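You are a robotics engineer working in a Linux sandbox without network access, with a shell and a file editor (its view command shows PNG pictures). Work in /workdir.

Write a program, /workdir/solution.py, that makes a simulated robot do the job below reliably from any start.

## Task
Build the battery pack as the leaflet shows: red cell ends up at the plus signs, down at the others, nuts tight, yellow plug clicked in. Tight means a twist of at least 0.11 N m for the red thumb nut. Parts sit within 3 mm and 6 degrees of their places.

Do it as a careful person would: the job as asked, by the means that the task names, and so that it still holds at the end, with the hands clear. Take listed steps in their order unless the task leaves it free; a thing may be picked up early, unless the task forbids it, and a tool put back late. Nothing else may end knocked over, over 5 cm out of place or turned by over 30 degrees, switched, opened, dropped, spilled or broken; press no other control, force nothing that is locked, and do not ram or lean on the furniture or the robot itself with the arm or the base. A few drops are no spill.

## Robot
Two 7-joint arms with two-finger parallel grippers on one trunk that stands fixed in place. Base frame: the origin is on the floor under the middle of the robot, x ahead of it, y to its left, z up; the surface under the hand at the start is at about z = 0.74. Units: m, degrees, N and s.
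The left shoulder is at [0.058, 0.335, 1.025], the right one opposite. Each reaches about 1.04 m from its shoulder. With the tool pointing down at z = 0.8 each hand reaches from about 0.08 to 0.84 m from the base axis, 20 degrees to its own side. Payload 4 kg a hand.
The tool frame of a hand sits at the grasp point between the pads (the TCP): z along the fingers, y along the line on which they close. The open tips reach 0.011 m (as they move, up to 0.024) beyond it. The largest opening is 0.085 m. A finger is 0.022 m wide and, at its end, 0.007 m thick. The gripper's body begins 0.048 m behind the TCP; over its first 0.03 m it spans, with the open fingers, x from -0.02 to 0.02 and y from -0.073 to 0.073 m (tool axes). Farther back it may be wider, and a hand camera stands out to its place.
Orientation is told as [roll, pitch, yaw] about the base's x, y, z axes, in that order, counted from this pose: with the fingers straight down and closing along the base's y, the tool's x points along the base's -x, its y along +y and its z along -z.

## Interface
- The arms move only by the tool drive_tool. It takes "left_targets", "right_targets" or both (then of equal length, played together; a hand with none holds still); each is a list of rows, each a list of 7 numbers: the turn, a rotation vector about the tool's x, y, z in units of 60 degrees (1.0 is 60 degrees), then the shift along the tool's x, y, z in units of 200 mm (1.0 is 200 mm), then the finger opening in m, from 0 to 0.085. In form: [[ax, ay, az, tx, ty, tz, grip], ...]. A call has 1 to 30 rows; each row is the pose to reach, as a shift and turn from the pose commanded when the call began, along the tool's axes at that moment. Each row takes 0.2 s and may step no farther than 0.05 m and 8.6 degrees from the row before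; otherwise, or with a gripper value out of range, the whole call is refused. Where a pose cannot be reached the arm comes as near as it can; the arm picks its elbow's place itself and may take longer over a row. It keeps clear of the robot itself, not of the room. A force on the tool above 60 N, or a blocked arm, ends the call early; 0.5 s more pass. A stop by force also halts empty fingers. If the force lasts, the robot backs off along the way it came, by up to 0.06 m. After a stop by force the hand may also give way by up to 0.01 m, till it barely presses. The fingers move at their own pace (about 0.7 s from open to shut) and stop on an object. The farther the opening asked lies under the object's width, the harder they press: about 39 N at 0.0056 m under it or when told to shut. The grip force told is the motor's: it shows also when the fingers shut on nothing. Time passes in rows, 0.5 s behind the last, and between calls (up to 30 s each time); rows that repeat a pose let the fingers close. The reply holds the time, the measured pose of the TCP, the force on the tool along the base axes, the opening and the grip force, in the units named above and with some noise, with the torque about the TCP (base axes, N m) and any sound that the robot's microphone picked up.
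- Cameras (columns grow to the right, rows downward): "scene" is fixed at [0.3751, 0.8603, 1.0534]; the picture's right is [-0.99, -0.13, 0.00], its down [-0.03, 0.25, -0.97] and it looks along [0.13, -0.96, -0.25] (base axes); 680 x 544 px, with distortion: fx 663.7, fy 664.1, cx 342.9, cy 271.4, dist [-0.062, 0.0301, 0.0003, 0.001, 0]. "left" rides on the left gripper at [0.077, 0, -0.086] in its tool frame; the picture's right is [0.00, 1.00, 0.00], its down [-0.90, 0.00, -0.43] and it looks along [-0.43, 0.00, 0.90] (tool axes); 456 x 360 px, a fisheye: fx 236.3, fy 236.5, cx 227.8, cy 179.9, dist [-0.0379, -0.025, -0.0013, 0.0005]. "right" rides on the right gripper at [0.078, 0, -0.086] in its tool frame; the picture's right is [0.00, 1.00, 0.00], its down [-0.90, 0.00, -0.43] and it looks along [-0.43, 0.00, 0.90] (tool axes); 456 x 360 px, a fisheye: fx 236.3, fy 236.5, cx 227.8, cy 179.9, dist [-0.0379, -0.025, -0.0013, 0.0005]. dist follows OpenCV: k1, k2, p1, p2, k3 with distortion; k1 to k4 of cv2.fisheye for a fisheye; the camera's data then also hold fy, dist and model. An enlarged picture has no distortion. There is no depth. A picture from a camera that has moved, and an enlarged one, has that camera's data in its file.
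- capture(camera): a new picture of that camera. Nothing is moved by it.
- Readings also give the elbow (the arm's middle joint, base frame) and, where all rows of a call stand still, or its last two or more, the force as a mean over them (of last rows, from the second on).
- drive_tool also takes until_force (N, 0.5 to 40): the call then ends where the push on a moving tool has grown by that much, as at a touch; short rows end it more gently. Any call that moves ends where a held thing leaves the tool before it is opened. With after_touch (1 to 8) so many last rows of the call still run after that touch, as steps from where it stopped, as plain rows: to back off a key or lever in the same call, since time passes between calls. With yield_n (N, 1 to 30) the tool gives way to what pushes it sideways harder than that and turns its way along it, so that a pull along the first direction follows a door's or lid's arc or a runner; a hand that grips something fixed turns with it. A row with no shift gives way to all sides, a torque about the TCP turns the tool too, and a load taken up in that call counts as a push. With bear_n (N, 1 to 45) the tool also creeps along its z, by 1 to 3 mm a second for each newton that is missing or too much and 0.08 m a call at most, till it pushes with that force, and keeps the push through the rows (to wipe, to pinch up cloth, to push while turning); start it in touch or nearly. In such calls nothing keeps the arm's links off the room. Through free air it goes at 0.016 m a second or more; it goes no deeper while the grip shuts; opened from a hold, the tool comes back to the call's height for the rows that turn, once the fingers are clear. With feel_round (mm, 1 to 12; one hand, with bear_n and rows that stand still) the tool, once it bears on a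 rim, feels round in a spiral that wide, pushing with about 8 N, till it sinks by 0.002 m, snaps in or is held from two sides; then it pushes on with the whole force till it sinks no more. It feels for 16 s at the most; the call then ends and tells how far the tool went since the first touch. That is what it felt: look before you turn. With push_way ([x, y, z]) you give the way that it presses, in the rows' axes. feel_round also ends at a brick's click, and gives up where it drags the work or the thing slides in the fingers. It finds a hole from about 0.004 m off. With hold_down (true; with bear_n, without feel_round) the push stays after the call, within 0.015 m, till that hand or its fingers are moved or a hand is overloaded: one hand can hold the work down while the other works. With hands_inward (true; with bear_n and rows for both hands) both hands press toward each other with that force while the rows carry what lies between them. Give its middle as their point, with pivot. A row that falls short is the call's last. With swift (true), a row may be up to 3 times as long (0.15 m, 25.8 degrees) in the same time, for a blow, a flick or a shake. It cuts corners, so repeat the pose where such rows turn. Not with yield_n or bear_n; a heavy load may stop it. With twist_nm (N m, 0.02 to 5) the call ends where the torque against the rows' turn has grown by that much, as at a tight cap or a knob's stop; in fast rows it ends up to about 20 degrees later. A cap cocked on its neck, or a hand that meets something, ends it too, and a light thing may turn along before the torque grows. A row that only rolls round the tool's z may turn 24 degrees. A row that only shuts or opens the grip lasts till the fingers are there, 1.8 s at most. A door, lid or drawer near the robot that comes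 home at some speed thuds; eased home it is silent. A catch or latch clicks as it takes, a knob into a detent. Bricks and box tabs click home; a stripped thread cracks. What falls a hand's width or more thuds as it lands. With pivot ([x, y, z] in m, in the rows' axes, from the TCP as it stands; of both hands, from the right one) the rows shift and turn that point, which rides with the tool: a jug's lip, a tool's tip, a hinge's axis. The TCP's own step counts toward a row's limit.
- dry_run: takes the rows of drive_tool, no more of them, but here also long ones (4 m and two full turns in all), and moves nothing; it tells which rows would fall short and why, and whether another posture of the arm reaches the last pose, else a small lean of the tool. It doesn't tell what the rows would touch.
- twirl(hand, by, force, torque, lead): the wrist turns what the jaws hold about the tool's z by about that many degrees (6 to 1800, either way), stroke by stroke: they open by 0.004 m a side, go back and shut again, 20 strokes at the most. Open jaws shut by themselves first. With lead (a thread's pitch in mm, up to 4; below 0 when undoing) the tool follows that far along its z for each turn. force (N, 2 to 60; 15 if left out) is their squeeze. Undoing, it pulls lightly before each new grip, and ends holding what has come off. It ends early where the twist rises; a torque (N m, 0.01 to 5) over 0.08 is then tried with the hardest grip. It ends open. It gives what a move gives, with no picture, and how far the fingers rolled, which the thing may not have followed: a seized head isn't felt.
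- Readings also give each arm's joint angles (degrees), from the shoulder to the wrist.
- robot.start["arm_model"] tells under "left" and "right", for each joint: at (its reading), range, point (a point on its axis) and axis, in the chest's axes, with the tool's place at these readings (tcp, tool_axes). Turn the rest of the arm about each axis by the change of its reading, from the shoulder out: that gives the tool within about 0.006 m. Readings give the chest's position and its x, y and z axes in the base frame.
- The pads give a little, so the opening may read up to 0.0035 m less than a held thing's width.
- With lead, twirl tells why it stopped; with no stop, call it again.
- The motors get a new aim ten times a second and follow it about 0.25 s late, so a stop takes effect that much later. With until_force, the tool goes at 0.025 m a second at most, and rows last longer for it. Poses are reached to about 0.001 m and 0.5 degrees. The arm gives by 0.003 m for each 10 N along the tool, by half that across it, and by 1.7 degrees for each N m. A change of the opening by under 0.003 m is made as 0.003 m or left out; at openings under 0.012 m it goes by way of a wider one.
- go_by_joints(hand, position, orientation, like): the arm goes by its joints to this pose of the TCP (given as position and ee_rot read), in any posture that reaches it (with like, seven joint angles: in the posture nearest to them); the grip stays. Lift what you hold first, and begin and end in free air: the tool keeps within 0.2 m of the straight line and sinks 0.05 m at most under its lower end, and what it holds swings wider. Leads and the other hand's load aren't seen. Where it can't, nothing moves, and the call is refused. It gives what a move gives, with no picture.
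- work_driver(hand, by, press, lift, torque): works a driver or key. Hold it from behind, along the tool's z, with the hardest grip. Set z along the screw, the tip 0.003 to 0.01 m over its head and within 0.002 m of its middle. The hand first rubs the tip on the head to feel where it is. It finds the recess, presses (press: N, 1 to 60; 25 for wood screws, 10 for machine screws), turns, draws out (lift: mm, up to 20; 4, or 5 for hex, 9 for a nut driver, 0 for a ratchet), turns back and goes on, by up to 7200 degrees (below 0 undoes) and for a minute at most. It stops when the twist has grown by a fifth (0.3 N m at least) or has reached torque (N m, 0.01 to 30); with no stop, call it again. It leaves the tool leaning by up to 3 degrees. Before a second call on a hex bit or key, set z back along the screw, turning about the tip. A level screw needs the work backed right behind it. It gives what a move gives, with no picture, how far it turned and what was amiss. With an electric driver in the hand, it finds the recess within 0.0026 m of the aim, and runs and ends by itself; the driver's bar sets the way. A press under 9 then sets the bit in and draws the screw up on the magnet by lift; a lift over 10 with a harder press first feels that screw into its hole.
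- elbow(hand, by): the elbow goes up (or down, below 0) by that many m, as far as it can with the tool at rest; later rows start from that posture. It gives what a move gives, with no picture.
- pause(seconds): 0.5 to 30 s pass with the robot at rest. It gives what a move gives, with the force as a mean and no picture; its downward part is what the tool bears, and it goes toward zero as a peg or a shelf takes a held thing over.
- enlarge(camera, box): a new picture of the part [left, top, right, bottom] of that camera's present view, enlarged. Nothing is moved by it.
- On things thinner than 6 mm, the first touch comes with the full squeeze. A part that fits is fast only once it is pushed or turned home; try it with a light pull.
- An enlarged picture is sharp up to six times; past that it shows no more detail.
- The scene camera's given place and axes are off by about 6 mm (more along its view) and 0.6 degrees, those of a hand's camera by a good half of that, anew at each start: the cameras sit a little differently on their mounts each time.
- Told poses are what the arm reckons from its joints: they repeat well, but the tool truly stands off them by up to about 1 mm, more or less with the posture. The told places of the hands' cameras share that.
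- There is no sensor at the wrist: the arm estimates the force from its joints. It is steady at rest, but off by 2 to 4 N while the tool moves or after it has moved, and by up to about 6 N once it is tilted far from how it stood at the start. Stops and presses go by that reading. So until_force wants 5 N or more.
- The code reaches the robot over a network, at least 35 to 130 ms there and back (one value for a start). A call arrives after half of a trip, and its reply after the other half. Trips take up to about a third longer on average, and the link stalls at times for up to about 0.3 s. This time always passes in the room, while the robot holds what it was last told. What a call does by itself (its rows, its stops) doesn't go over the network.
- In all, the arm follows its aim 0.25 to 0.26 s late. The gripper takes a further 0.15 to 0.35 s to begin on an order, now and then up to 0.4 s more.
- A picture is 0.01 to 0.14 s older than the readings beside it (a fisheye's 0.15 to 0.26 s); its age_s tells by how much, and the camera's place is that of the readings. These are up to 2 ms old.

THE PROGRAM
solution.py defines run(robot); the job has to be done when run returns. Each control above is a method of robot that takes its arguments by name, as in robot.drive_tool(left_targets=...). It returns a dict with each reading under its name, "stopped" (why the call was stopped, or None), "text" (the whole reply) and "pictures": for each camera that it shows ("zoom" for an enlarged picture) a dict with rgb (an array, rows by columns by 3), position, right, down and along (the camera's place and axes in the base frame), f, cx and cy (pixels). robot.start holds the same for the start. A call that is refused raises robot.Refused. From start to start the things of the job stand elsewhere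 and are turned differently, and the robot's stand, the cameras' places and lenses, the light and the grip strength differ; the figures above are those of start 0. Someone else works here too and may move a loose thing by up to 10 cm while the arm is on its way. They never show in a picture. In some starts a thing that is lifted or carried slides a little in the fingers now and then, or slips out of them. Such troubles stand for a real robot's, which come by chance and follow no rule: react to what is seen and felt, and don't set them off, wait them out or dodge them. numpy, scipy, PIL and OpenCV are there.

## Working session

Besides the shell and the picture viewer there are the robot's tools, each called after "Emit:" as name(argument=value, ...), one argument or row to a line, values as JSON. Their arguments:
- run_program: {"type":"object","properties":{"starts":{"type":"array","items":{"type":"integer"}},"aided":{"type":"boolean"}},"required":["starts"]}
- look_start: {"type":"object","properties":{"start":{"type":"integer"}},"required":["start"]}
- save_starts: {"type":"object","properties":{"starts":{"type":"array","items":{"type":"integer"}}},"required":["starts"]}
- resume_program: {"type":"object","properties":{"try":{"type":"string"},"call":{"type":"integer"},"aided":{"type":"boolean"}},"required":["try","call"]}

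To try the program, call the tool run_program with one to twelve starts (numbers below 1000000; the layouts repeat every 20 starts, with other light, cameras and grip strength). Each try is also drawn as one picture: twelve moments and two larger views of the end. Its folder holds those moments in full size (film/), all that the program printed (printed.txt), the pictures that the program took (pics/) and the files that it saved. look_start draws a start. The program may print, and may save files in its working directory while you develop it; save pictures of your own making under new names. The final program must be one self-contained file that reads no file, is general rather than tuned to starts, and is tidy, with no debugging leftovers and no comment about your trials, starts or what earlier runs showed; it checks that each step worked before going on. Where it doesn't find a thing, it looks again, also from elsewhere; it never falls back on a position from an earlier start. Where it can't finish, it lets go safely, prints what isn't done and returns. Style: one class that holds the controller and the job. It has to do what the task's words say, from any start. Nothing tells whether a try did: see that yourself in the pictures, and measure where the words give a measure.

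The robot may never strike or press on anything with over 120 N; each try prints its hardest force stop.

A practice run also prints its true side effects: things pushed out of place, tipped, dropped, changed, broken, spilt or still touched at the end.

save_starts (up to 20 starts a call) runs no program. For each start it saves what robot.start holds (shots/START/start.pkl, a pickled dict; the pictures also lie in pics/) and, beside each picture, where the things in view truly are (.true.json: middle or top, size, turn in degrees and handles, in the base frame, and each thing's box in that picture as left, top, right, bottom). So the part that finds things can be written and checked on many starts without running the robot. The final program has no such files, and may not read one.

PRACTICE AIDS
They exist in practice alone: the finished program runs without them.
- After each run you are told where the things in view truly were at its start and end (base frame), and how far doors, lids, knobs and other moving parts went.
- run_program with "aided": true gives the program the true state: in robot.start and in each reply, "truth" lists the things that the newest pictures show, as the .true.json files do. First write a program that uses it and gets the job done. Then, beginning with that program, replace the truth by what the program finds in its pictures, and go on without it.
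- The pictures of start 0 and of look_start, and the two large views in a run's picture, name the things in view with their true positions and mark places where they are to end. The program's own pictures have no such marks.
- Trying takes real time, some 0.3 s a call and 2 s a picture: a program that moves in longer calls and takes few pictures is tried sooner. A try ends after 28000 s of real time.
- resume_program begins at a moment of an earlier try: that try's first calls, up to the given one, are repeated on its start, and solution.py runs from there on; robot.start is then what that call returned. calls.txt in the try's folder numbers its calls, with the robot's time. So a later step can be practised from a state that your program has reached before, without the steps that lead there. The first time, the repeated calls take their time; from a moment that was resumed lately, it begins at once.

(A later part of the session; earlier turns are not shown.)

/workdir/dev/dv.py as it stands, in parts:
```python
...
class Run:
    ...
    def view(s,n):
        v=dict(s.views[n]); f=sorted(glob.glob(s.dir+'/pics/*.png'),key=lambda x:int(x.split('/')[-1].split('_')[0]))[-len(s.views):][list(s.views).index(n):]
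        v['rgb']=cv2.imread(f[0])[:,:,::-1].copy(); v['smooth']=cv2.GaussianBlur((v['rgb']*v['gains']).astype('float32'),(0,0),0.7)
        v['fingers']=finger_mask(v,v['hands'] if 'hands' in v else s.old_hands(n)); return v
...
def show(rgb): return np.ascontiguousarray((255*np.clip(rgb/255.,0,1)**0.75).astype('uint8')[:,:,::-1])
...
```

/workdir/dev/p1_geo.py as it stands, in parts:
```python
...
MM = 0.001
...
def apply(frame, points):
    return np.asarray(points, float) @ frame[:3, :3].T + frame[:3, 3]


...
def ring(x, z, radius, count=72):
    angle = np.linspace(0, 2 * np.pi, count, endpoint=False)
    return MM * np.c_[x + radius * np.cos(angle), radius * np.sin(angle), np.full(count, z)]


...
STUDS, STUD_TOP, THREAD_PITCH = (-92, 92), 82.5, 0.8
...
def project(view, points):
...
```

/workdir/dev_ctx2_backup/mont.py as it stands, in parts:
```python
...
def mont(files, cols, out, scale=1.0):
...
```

View /workdir/dev/m.png

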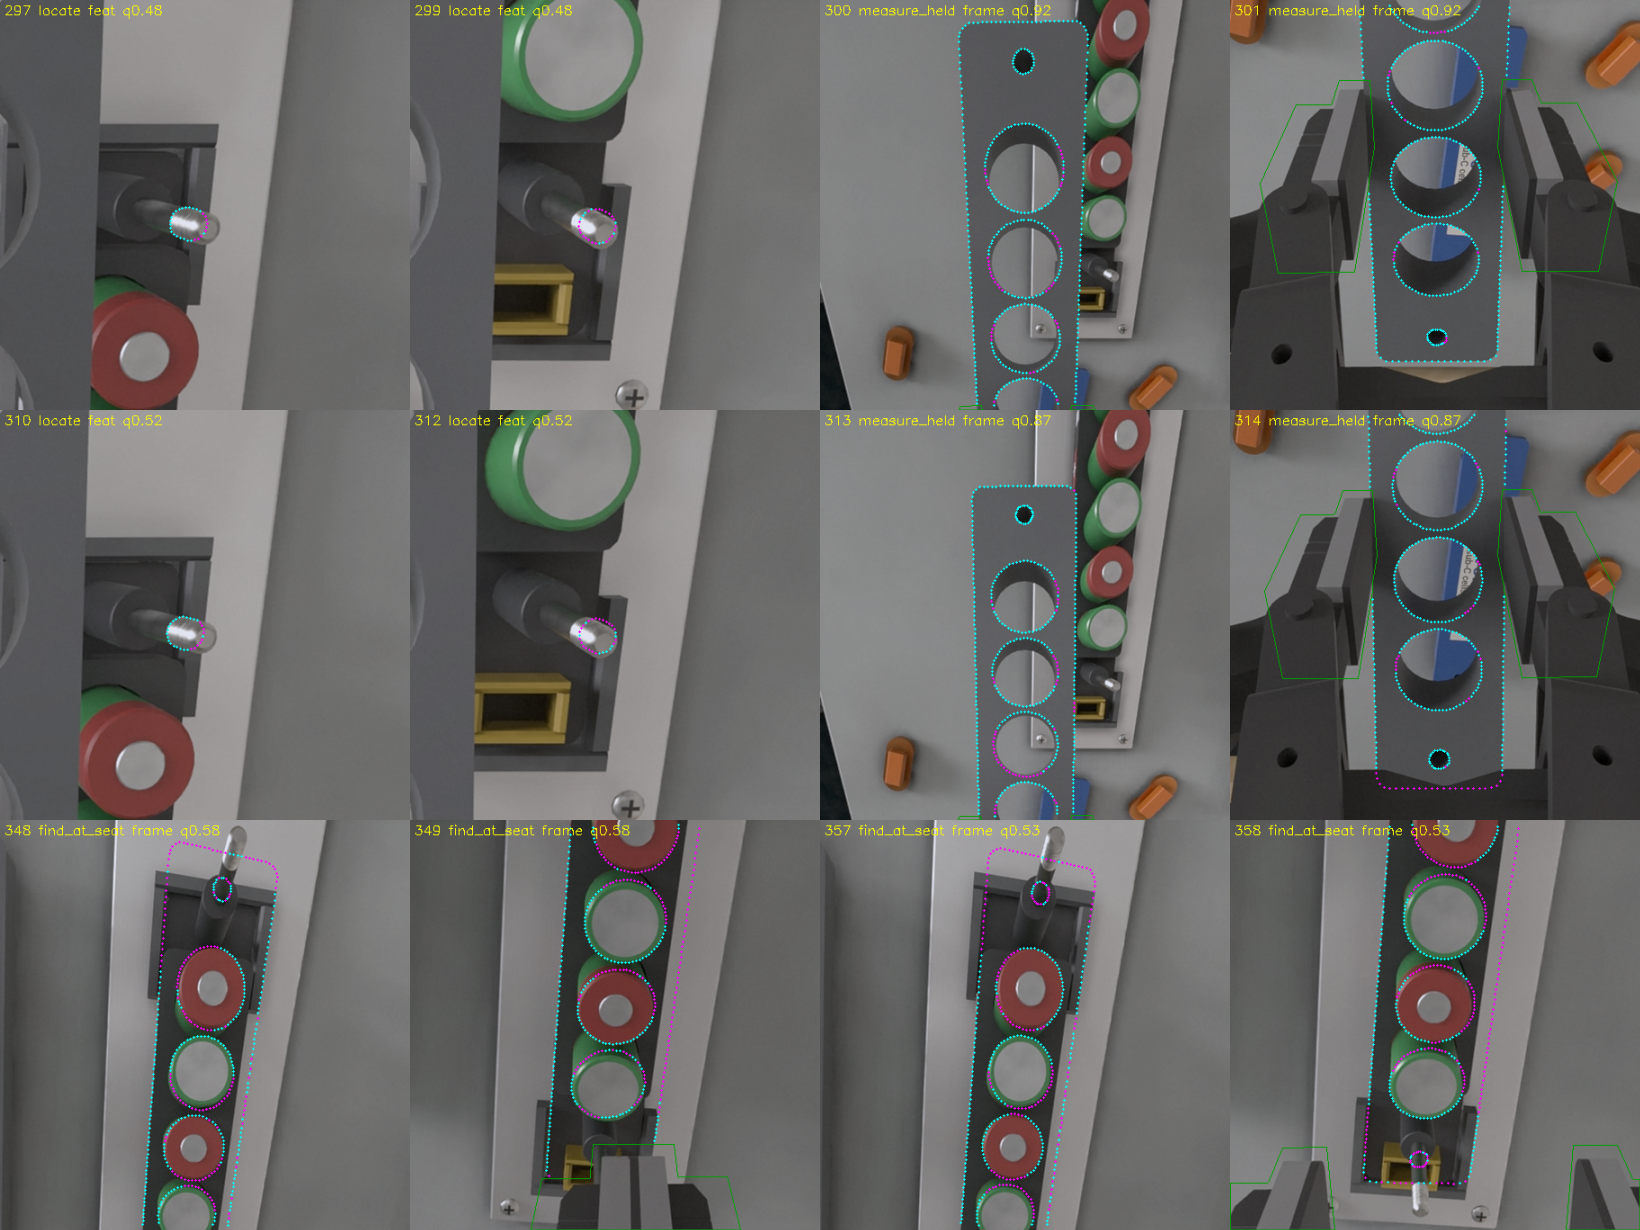

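```bash
cd /workdir && for s in 109 112 106 101; do echo == $s; grep -E "^CAL|fit locate|fit find_at_seat (frame|cover|nut)|STEP (frame|cover|nut|plug)" runs/011_start$s/log.txt | cut -c1-150 | sed 's/   fit //; s/-0.0 /0.0 /g' | awk '{print}' | cut -c1-125; done
```

```text
== 109
CAL right [-1.08 1.29 -0.03 | 0.2 -0.2 0.4] holder [714.89 -33.72 742.00 | 0.0 0.0 -97.1] [0.85 0.87 0.93]
CAL left [0.42 -0.85 1.43 | 0.2 0.0 0.1] holder [713.68 -33.97 740.28 | 0.0 0.0 -97.0] [0.9  0.93 1.02]
locate feat [75, 77] x1 q 0.52 [714.96 -33.80 742.00 | 0.0 0.0 -96.9] d [0.07 0.08 0.00 | 0.0 0.0 0.2]
locate feat [125, 127] x1 q 0.65 [713.94 -33.36 742.00 | 0.0 0.0 -96.6] d [-0.31 -1.07 0.00 | 0.0 0.0 0.3]
locate feat [163, 165] x1 q 0.55 [713.33 -33.57 742.00 | 0.0 0.0 -96.5] d [0.28 -0.58 0.00 | 0.0 0.0 0.1]
locate feat [201, 203] x1 q 0.52 [713.55 -33.45 742.00 | 0.0 0.0 -96.4] d [-0.14 0.21 0.00 | 0.0 0.0 0.2]
locate feat [237, 239] x1 q 0.50 [713.09 -33.45 742.00 | 0.0 0.0 -96.5] d [0.04 -0.46 0.00 | 0.0 0.0 -0.2]
locate feat [273, 275] x1 q 0.53 [713.29 -33.53 742.00 | 0.0 0.0 -96.4] d [0.06 0.21 0.00 | 0.0 0.0 0.1]
=== STEP frame [0.00 0.00 44.00 | 0.0 0.0 0.0] after call 283 t 565 cpu 17
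locate feat [297, 299] x1 q 0.48 [713.15 -33.34 742.00 | 0.0 0.0 -96.5] d [-0.17 -0.16 0.00 | 0.0 0.0 -0.1]
locate feat [310, 312] x1 q 0.52 [713.43 -32.81 742.00 | 0.0 0.0 -96.4] d [-0.56 0.22 0.00 | 0.0 0.0 0.1]
locate feat [341, 343] x1 q 0.58 [713.39 -32.74 742.00 | 0.0 0.0 -96.5] d [-0.06 -0.05 0.00 | 0.0 0.0 -0.1]
find_at_seat frame [348, 349] x11 q 0.58 [712.58 -33.23 777.44 | -4.7 7.0 -96.5] d [0.59 -0.75 -8.56 | -7.4 1.1 -0.2]
find_at_seat frame [357, 358] x11 q 0.53 [712.83 -33.42 777.78 | -5.6 3.7 -97.0] d [0.76 -0.49 -8.22 | -5.7 -1.5 -0.6]
find_at_seat frame [366, 367] x11 q 0.45 [713.92 -33.62 779.19 | -4.0 -0.2 -97.0] d [0.83 0.62 -6.82 | -2.2 -2.7 -0.5]
find_at_seat frame [369, 370] x11 q 0.49 [715.44 -33.69 781.35 | 4.1 -5.4 -96.9] d [0.73 2.14 -4.65 | 6.0 -0.4 -0.5]
find_at_seat frame [372, 373] x11 q 0.49 [716.47 -33.53 784.26 | 4.3 -5.2 -97.0] d [0.45 3.15 -1.74 | 5.9 -0.2 -0.6]
locate feat [392, 394] x1 q 0.52 [713.41 -32.81 742.00 | 0.0 0.0 -96.4] d [0.06 0.03 0.00 | 0.0 0.0 0.1]
find_at_seat frame [404, 405] x1 q 0.94 [713.74 -32.57 785.80 | 0.0 0.2 -96.9] d [-0.25 0.30 -0.21 | -0.1 0.1 -0.5]
locate feat [418, 420] x1 q 0.62 [713.28 -32.80 742.00 | 0.0 0.0 -96.5] d [0.01 -0.14 0.00 | 0.0 0.0 -0.0]
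locate feat [441, 443] x1 q 0.53 [713.38 -32.63 742.00 | 0.0 0.0 -96.4] d [-0.17 0.09 0.00 | 0.0 0.0 0.1]
locate feat [464, 466] x1 q 0.45 [713.63 -32.69 742.00 | 0.0 0.0 -96.4] d [0.02 0.25 0.00 | 0.0 0.0 -0.0]
locate feat [468, 470] x1 q 0.60 [713.51 -32.83 742.00 | 0.0 0.0 -96.5] d [0.18 0.15 0.00 | 0.0 0.0 -0.2]
=== STEP cover [0.00 0.00 58.00 | 0.0 0.0 0.0] after call 478 t 922 cpu 48
locate feat [492, 494] x1 q 0.57 [713.59 -32.84 742.01 | 0.0 0.0 -96.4] d [0.00 0.09 0.00 | 0.0 0.0 0.2]
find_at_seat cover [503, 504] x1 q 0.95 [714.43 -33.02 799.87 | -0.1 0.3 -96.6] d [0.11 0.85 -0.14 | -0.3 0.1 -0.2]
=== STEP nut [-92.00 0.00 72.00 | 0.0 0.0 0.0] after call 504 t 961 cpu 49
locate feat [518] x1 q 0.83 [714.15 -33.70 742.01 | 0.0 0.0 -96.4] d [0.79 0.65 -0.00 | 0.0 0.0 -0.0]
find_at_seat nut [529] x4 q 0.51 [725.60 56.10 813.99 | -1.1 1.8 -95.3] d [1.52 1.42 0.04 | -1.9 0.4 1.1]
=== STEP nut [92.00 0.00 72.00 | 0.0 0.0 0.0] after call 529 t 1184 cpu 51
locate feat [563] x1 q 0.75 [713.31 -34.20 742.01 | 0.0 0.0 -96.4] d [0.59 -0.78 -0.00 | 0.0 0.0 -0.0]
find_at_seat nut [576] x4 q 0.64 [703.13 -125.29 814.77 | 1.5 1.4 -96.7] d [-0.30 -0.02 0.71 | -0.1 1.9 -0.3]
=== STEP plug [116.00 0.00 22.00 | 0.0 -90.0 0.0] after call 576 t 1460 cpu 53
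locate feat [604] x1 q 0.98 [712.92 -33.39 742.01 | 0.0 0.0 -96.4] d [-0.76 -0.48 0.00 | 0.0 0.0 -0.0]
== 112
CAL right [-0.94 -2.70 1.85 | 0.0 0.3 0.3] holder [679.52 -34.08 740.58 | 0.0 0.0 -84.7] [1.22 1.2  1.26]
CAL left [2.52 -1.49 -4.36 | 0.2 0.1 -0.3] holder [679.82 -33.75 740.34 | 0.0 0.0 -84.8] [1.36 1.35 1.41]
locate feat [72, 74] x1 q 0.58 [679.17 -34.12 740.58 | 0.0 0.0 -84.7] d [0.01 -0.35 0.00 | 0.0 0.0 -0.0]
locate feat [111, 113] x1 q 0.56 [678.82 -33.96 740.58 | 0.0 0.0 -84.7] d [-0.20 -0.33 0.00 | 0.0 0.0 0.1]
locate feat [148, 150] x1 q 0.56 [678.75 -34.27 740.58 | 0.0 0.0 -84.4] d [0.30 -0.10 0.00 | 0.0 0.0 0.2]
locate feat [187, 189] x1 q 0.53 [678.73 -34.40 740.58 | 0.0 0.0 -84.6] d [0.13 -0.03 0.00 | 0.0 0.0 -0.2]
locate feat [223, 225] x1 q 0.58 [679.20 -34.42 740.58 | 0.0 0.0 -84.6] d [0.06 0.46 0.00 | 0.0 0.0 0.0]
locate feat [260, 262] x1 q 0.73 [679.57 -34.77 740.58 | 0.0 0.0 -84.5] d [0.38 0.33 0.00 | 0.0 0.0 0.1]
locate feat [298, 300] x1 q 0.68 [679.07 -34.57 740.58 | 0.0 0.0 -85.0] d [-0.25 -0.48 0.00 | 0.0 0.0 -0.5]
=== STEP frame [0.00 0.00 44.00 | 0.0 0.0 0.0] after call 308 t 601 cpu 17
locate feat [323, 325] x1 q 0.73 [679.53 -34.68 740.58 | 0.0 0.0 -84.5] d [0.15 0.46 0.00 | 0.0 0.0 0.5]
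find_at_seat frame [335, 336] x1 q 0.94 [679.64 -34.80 784.10 | 0.0 0.0 -84.5] d [0.12 0.10 -0.48 | 0.0 0.0 -0.0]
locate feat [351, 353] x1 q 0.60 [679.32 -34.62 740.58 | 0.0 0.0 -84.7] d [-0.08 -0.20 0.00 | 0.0 0.0 -0.2]
locate feat [376, 378] x1 q 0.73 [679.42 -34.84 740.58 | 0.0 0.0 -84.5] d [0.23 0.08 0.00 | 0.0 0.0 0.2]
locate feat [401, 403] x1 q 0.56 [679.34 -34.40 740.58 | 0.0 0.0 -84.7] d [-0.45 -0.04 0.00 | 0.0 0.0 -0.2]
=== STEP cover [0.00 0.00 58.00 | 0.0 0.0 0.0] after call 411 t 777 cpu 25
locate feat [426, 428] x1 q 0.79 [679.83 -34.61 740.58 | 0.0 0.0 -84.5] d [0.26 0.47 0.00 | 0.0 0.0 0.2]
find_at_seat cover [439, 440] x1 q 0.97 [679.80 -34.52 798.03 | 0.0 0.0 -84.5] d [-0.10 -0.03 -0.55 | 0.0 0.0 0.0]
=== STEP nut [-92.00 0.00 72.00 | 0.0 0.0 0.0] after call 440 t 826 cpu 27
locate feat [454] x1 q 0.61 [679.07 -34.59 740.58 | 0.0 0.0 -84.5] d [-0.10 -0.75 0.00 | 0.0 0.0 0.0]
find_at_seat nut [465] x4 q 0.52 [672.42 57.26 814.63 | -3.7 1.8 -85.0] d [-0.07 2.22 2.05 | -3.6 -1.1 -0.6]
=== STEP nut [92.00 0.00 72.00 | 0.0 0.0 0.0] after call 465 t 1048 cpu 28
locate feat [498] x1 q 0.69 [678.05 -33.39 740.58 | 0.0 0.0 -84.5] d [-1.30 -0.90 0.00 | 0.0 0.0 -0.0]
find_at_seat nut [509] x4 q 0.56 [688.95 -124.57 815.66 | -2.1 3.0 -85.4] d [-0.19 2.07 3.08 | -3.2 0.7 -0.9]
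find_at_seat nut [511] x4 q 0.69 [687.78 -126.33 813.65 | -4.2 -3.5 -84.1] d [1.45 0.73 1.07 | -0.7 -5.0 0.3]
=== STEP plug [116.00 0.00 22.00 | 0.0 -90.0 0.0] after call 511 t 1312 cpu 31
locate feat [541] x1 q 0.98 [678.56 -33.59 740.58 | 0.0 0.0 -84.5] d [0.25 0.48 -0.00 | 0.0 0.0 -0.0]
== 106
CAL right [2.73 0.94 -12.58 | -0.1 0.1 0.3] holder [582.38 61.53 739.70 | 0.0 0.0 -83.8] [0.98 0.98 1.04]
CAL left [1.52 1.38 -5.68 | 0.0 0.1 -0.1] holder [582.31 62.63 739.68 | 0.0 0.0 -83.8] [1.03 1.   1.02]
locate feat [72, 74] x1 q 0.69 [582.86 61.16 739.70 | 0.0 0.0 -83.7] d [0.42 0.44 0.00 | 0.0 0.0 0.1]
locate feat [109, 111] x1 q 0.47 [582.61 61.25 739.70 | 0.0 0.0 -83.8] d [-0.11 -0.24 0.00 | 0.0 0.0 -0.1]
locate feat [146, 148] x1 q 0.48 [583.01 60.99 739.70 | 0.0 0.0 -83.9] d [0.30 0.37 0.00 | 0.0 0.0 -0.1]
locate feat [183, 185] x1 q 0.67 [583.45 60.85 739.70 | 0.0 0.0 -83.6] d [0.19 0.42 0.00 | 0.0 0.0 0.2]
locate feat [220, 222] x1 q 0.66 [583.31 60.92 739.70 | 0.0 0.0 -83.9] d [-0.09 -0.13 0.00 | 0.0 0.0 -0.3]
locate feat [258, 260] x1 q 0.76 [583.78 60.95 739.70 | 0.0 0.0 -83.7] d [0.02 0.47 0.00 | 0.0 0.0 0.3]
=== STEP frame [0.00 0.00 44.00 | 0.0 0.0 0.0] after call 268 t 495 cpu 15
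locate feat [282, 284] x1 q 0.72 [583.48 60.93 739.70 | 0.0 0.0 -83.7] d [-0.01 -0.30 0.00 | 0.0 0.0 -0.1]
locate feat [296, 298] x1 q 0.78 [583.64 60.98 739.70 | 0.0 0.0 -83.7] d [-0.03 0.16 0.00 | 0.0 0.0 0.0]
find_at_seat frame [308, 309] x1 q 0.94 [583.64 61.73 783.52 | 0.0 -0.2 -83.7] d [-0.76 0.08 -0.18 | 0.1 -0.2 -0.0]
locate feat [322, 324] x1 q 0.56 [583.20 61.55 739.70 | 0.0 0.0 -83.8] d [-0.62 -0.37 0.00 | 0.0 0.0 -0.1]
locate feat [345, 347] x1 q 0.59 [583.00 61.66 739.70 | 0.0 0.0 -83.8] d [-0.14 -0.19 0.00 | 0.0 0.0 0.0]
locate feat [370, 372] x1 q 0.53 [583.06 61.53 739.70 | 0.0 0.0 -83.8] d [0.14 0.04 0.00 | 0.0 0.0 0.0]
=== STEP cover [0.00 0.00 58.00 | 0.0 0.0 0.0] after call 380 t 672 cpu 22
locate feat [396, 398] x1 q 0.52 [583.08 61.55 739.70 | 0.0 0.0 -83.8] d [-0.02 0.03 0.00 | 0.0 0.0 -0.0]
find_at_seat cover [407, 408] x1 q 0.97 [583.32 61.27 797.46 | 0.0 -0.1 -83.7] d [0.27 0.20 -0.25 | 0.1 -0.1 0.1]
=== STEP nut [-92.00 0.00 72.00 | 0.0 0.0 0.0] after call 408 t 717 cpu 24
locate feat [422] x1 q 0.71 [581.58 62.16 739.70 | 0.0 0.0 -83.8] d [-0.77 -1.43 -0.00 | 0.0 0.0 0.0]
find_at_seat nut [434] x4 q 0.50 [572.81 153.74 813.56 | -1.7 1.3 -84.4] d [-0.03 1.18 1.81 | -2.0 -0.2 -0.6]
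=== STEP nut [92.00 0.00 72.00 | 0.0 0.0 0.0] after call 434 t 951 cpu 25
locate feat [447] x1 q 0.75 [581.38 62.47 739.70 | 0.0 0.0 -83.8] d [-0.33 -0.17 -0.00 | 0.0 0.0 0.0]
find_at_seat nut [458] x4 q 0.59 [592.30 -28.92 811.90 | 0.7 -0.1 -83.7] d [0.01 0.98 0.23 | 0.6 0.3 0.1]
=== STEP plug [116.00 0.00 22.00 | 0.0 -90.0 0.0] after call 458 t 1166 cpu 26
locate feat [488] x1 q 1.00 [582.47 61.78 739.70 | 0.0 0.0 -83.8] d [0.80 1.01 -0.00 | 0.0 0.0 -0.0]
== 101
CAL right [-2.74 2.05 -3.86 | 0.0 -0.3 0.1] holder [471.08 0.40 740.72 | 0.0 0.0 -94.7] [1.18 1.16 1.19]
CAL left [-0.00 -2.49 -0.82 | -0.4 -0.2 0.1] holder [470.99 0.35 739.51 | 0.0 0.0 -94.5] [1.09 1.12 1.19]
locate feat [72, 74] x1 q 0.63 [470.86 -0.15 740.72 | 0.0 0.0 -94.4] d [0.56 -0.18 0.00 | 0.0 0.0 0.3]
locate feat [109, 111] x1 q 0.55 [470.72 -0.07 740.72 | 0.0 0.0 -94.4] d [-0.07 -0.14 0.00 | 0.0 0.0 0.0]
locate feat [146, 148] x1 q 0.65 [471.24 -0.32 740.72 | 0.0 0.0 -94.6] d [0.21 0.54 0.00 | 0.0 0.0 -0.2]
locate feat [182, 184] x1 q 0.72 [471.42 -0.46 740.72 | 0.0 0.0 -94.5] d [0.13 0.19 0.00 | 0.0 0.0 0.1]
locate feat [218, 220] x1 q 0.58 [471.19 -0.27 740.72 | 0.0 0.0 -94.6] d [-0.18 -0.24 0.00 | 0.0 0.0 -0.1]
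locate feat [255, 257] x1 q 0.73 [471.54 -0.61 740.72 | 0.0 0.0 -94.7] d [0.31 0.38 0.00 | 0.0 0.0 -0.1]
=== STEP frame [0.00 0.00 44.00 | 0.0 0.0 0.0] after call 265 t 492 cpu 17
locate feat [279, 281] x1 q 0.55 [471.39 -0.20 740.72 | 0.0 0.0 -94.5] d [-0.39 -0.19 -0.00 | 0.0 0.0 0.2]
find_at_seat frame [290, 291] x1 q 0.90 [470.98 -0.01 784.27 | 0.1 0.2 -94.5] d [-0.16 -0.42 -0.45 | -0.1 0.2 0.0]
locate feat [304, 306] x1 q 0.64 [471.45 0.09 740.72 | 0.0 0.0 -94.6] d [-0.29 0.04 0.00 | 0.0 0.0 -0.0]
locate feat [327, 329] x1 q 0.60 [471.37 0.00 740.72 | 0.0 0.0 -94.6] d [0.09 -0.07 0.00 | 0.0 0.0 -0.1]
locate feat [350, 352] x1 q 0.61 [471.58 -0.15 740.72 | 0.0 0.0 -94.4] d [0.13 0.22 0.00 | 0.0 0.0 0.3]
=== STEP cover [0.00 0.00 58.00 | 0.0 0.0 0.0] after call 360 t 637 cpu 24
locate feat [374, 376] x1 q 0.62 [471.41 -0.02 740.72 | 0.0 0.0 -94.6] d [-0.12 -0.17 0.00 | 0.0 0.0 -0.2]
find_at_seat cover [385, 386] x1 q 0.94 [471.84 0.38 798.41 | 0.2 0.3 -94.8] d [-0.44 0.39 -0.31 | -0.1 0.3 -0.2]
=== STEP nut [-92.00 0.00 72.00 | 0.0 0.0 0.0] after call 386 t 674 cpu 25
locate feat [400] x1 q 0.86 [470.92 0.48 740.72 | 0.0 0.0 -94.6] d [-0.45 -0.53 0.00 | 0.0 0.0 0.0]
find_at_seat nut [411] x4 q 0.49 [477.99 91.68 813.55 | 1.5 2.2 -94.5] d [0.51 -0.33 0.81 | -0.5 2.3 0.1]
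find_at_seat nut [413] x4 q 0.63 [478.76 93.27 813.07 | 3.2 2.6 -94.8] d [-1.13 0.31 0.32 | 0.2 3.7 -0.2]
=== STEP nut [92.00 0.00 72.00 | 0.0 0.0 0.0] after call 413 t 890 cpu 26
locate feat [427] x1 q 0.61 [469.91 0.68 740.72 | 0.0 0.0 -94.6] d [-0.13 -1.03 0.00 | 0.0 0.0 -0.0]
find_at_seat nut [438] x4 q 0.55 [462.26 -90.49 814.29 | 0.0 -3.0 -92.9] d [-0.52 -0.25 1.58 | 2.0 -1.8 1.7]
=== STEP plug [116.00 0.00 22.00 | 0.0 -90.0 0.0] after call 438 t 1093 cpu 27
```

```bash
cd /workdir && cat > dev/t6.py <<'EOF'
import sys; sys.path.insert(0,'dev')
from dv import *
ims=[]
for s,ns in (('109',(75,77,418,518)),('112',(72,74,351,454)),('106',(72,74,322,422)),('101',(72,74,304,400))):
    r=Run('011:'+s)
    for n in ns:
        v=r.view(n); H=v['holder']
        tips=[project(v,apply(H,MM*np.array([x,0,76.]))) for x in STUDS]; k=int(np.argmin([np.linalg.norm(t-228) for t in tips])); c=np.round(tips[k]).astype(int)
        im=show(v['rgb']*v['gains']); im=cv2.copyMakeBorder(im,80,80,80,80,0); crop=cv2.resize(im[c[1]+20:c[1]+140,c[0]+10:c[0]+130],None,fx=3.5,fy=3.5,interpolation=cv2.INTER_CUBIC)
        for z,rad in ((82.5,1.3),(80,2.5),(70,2.5),(55,5)):
            for q in project(v,apply(H,ring(STUDS[k],z,rad,24))):
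                cv2.circle(crop,tuple(np.round((q-c+[70,60]+.5)*3.5-.5).astype(int)),1,(255,255,0),-1)
        cv2.putText(crop,s+' %d'%n,(4,16),0,0.5,(0,255,255),1); ims.append(crop)
mont(ims,4,'dev/m.png',1)
EOF
python3 dev/t6.py
```

```text
(no output)
```

View /workdir/dev/m.png

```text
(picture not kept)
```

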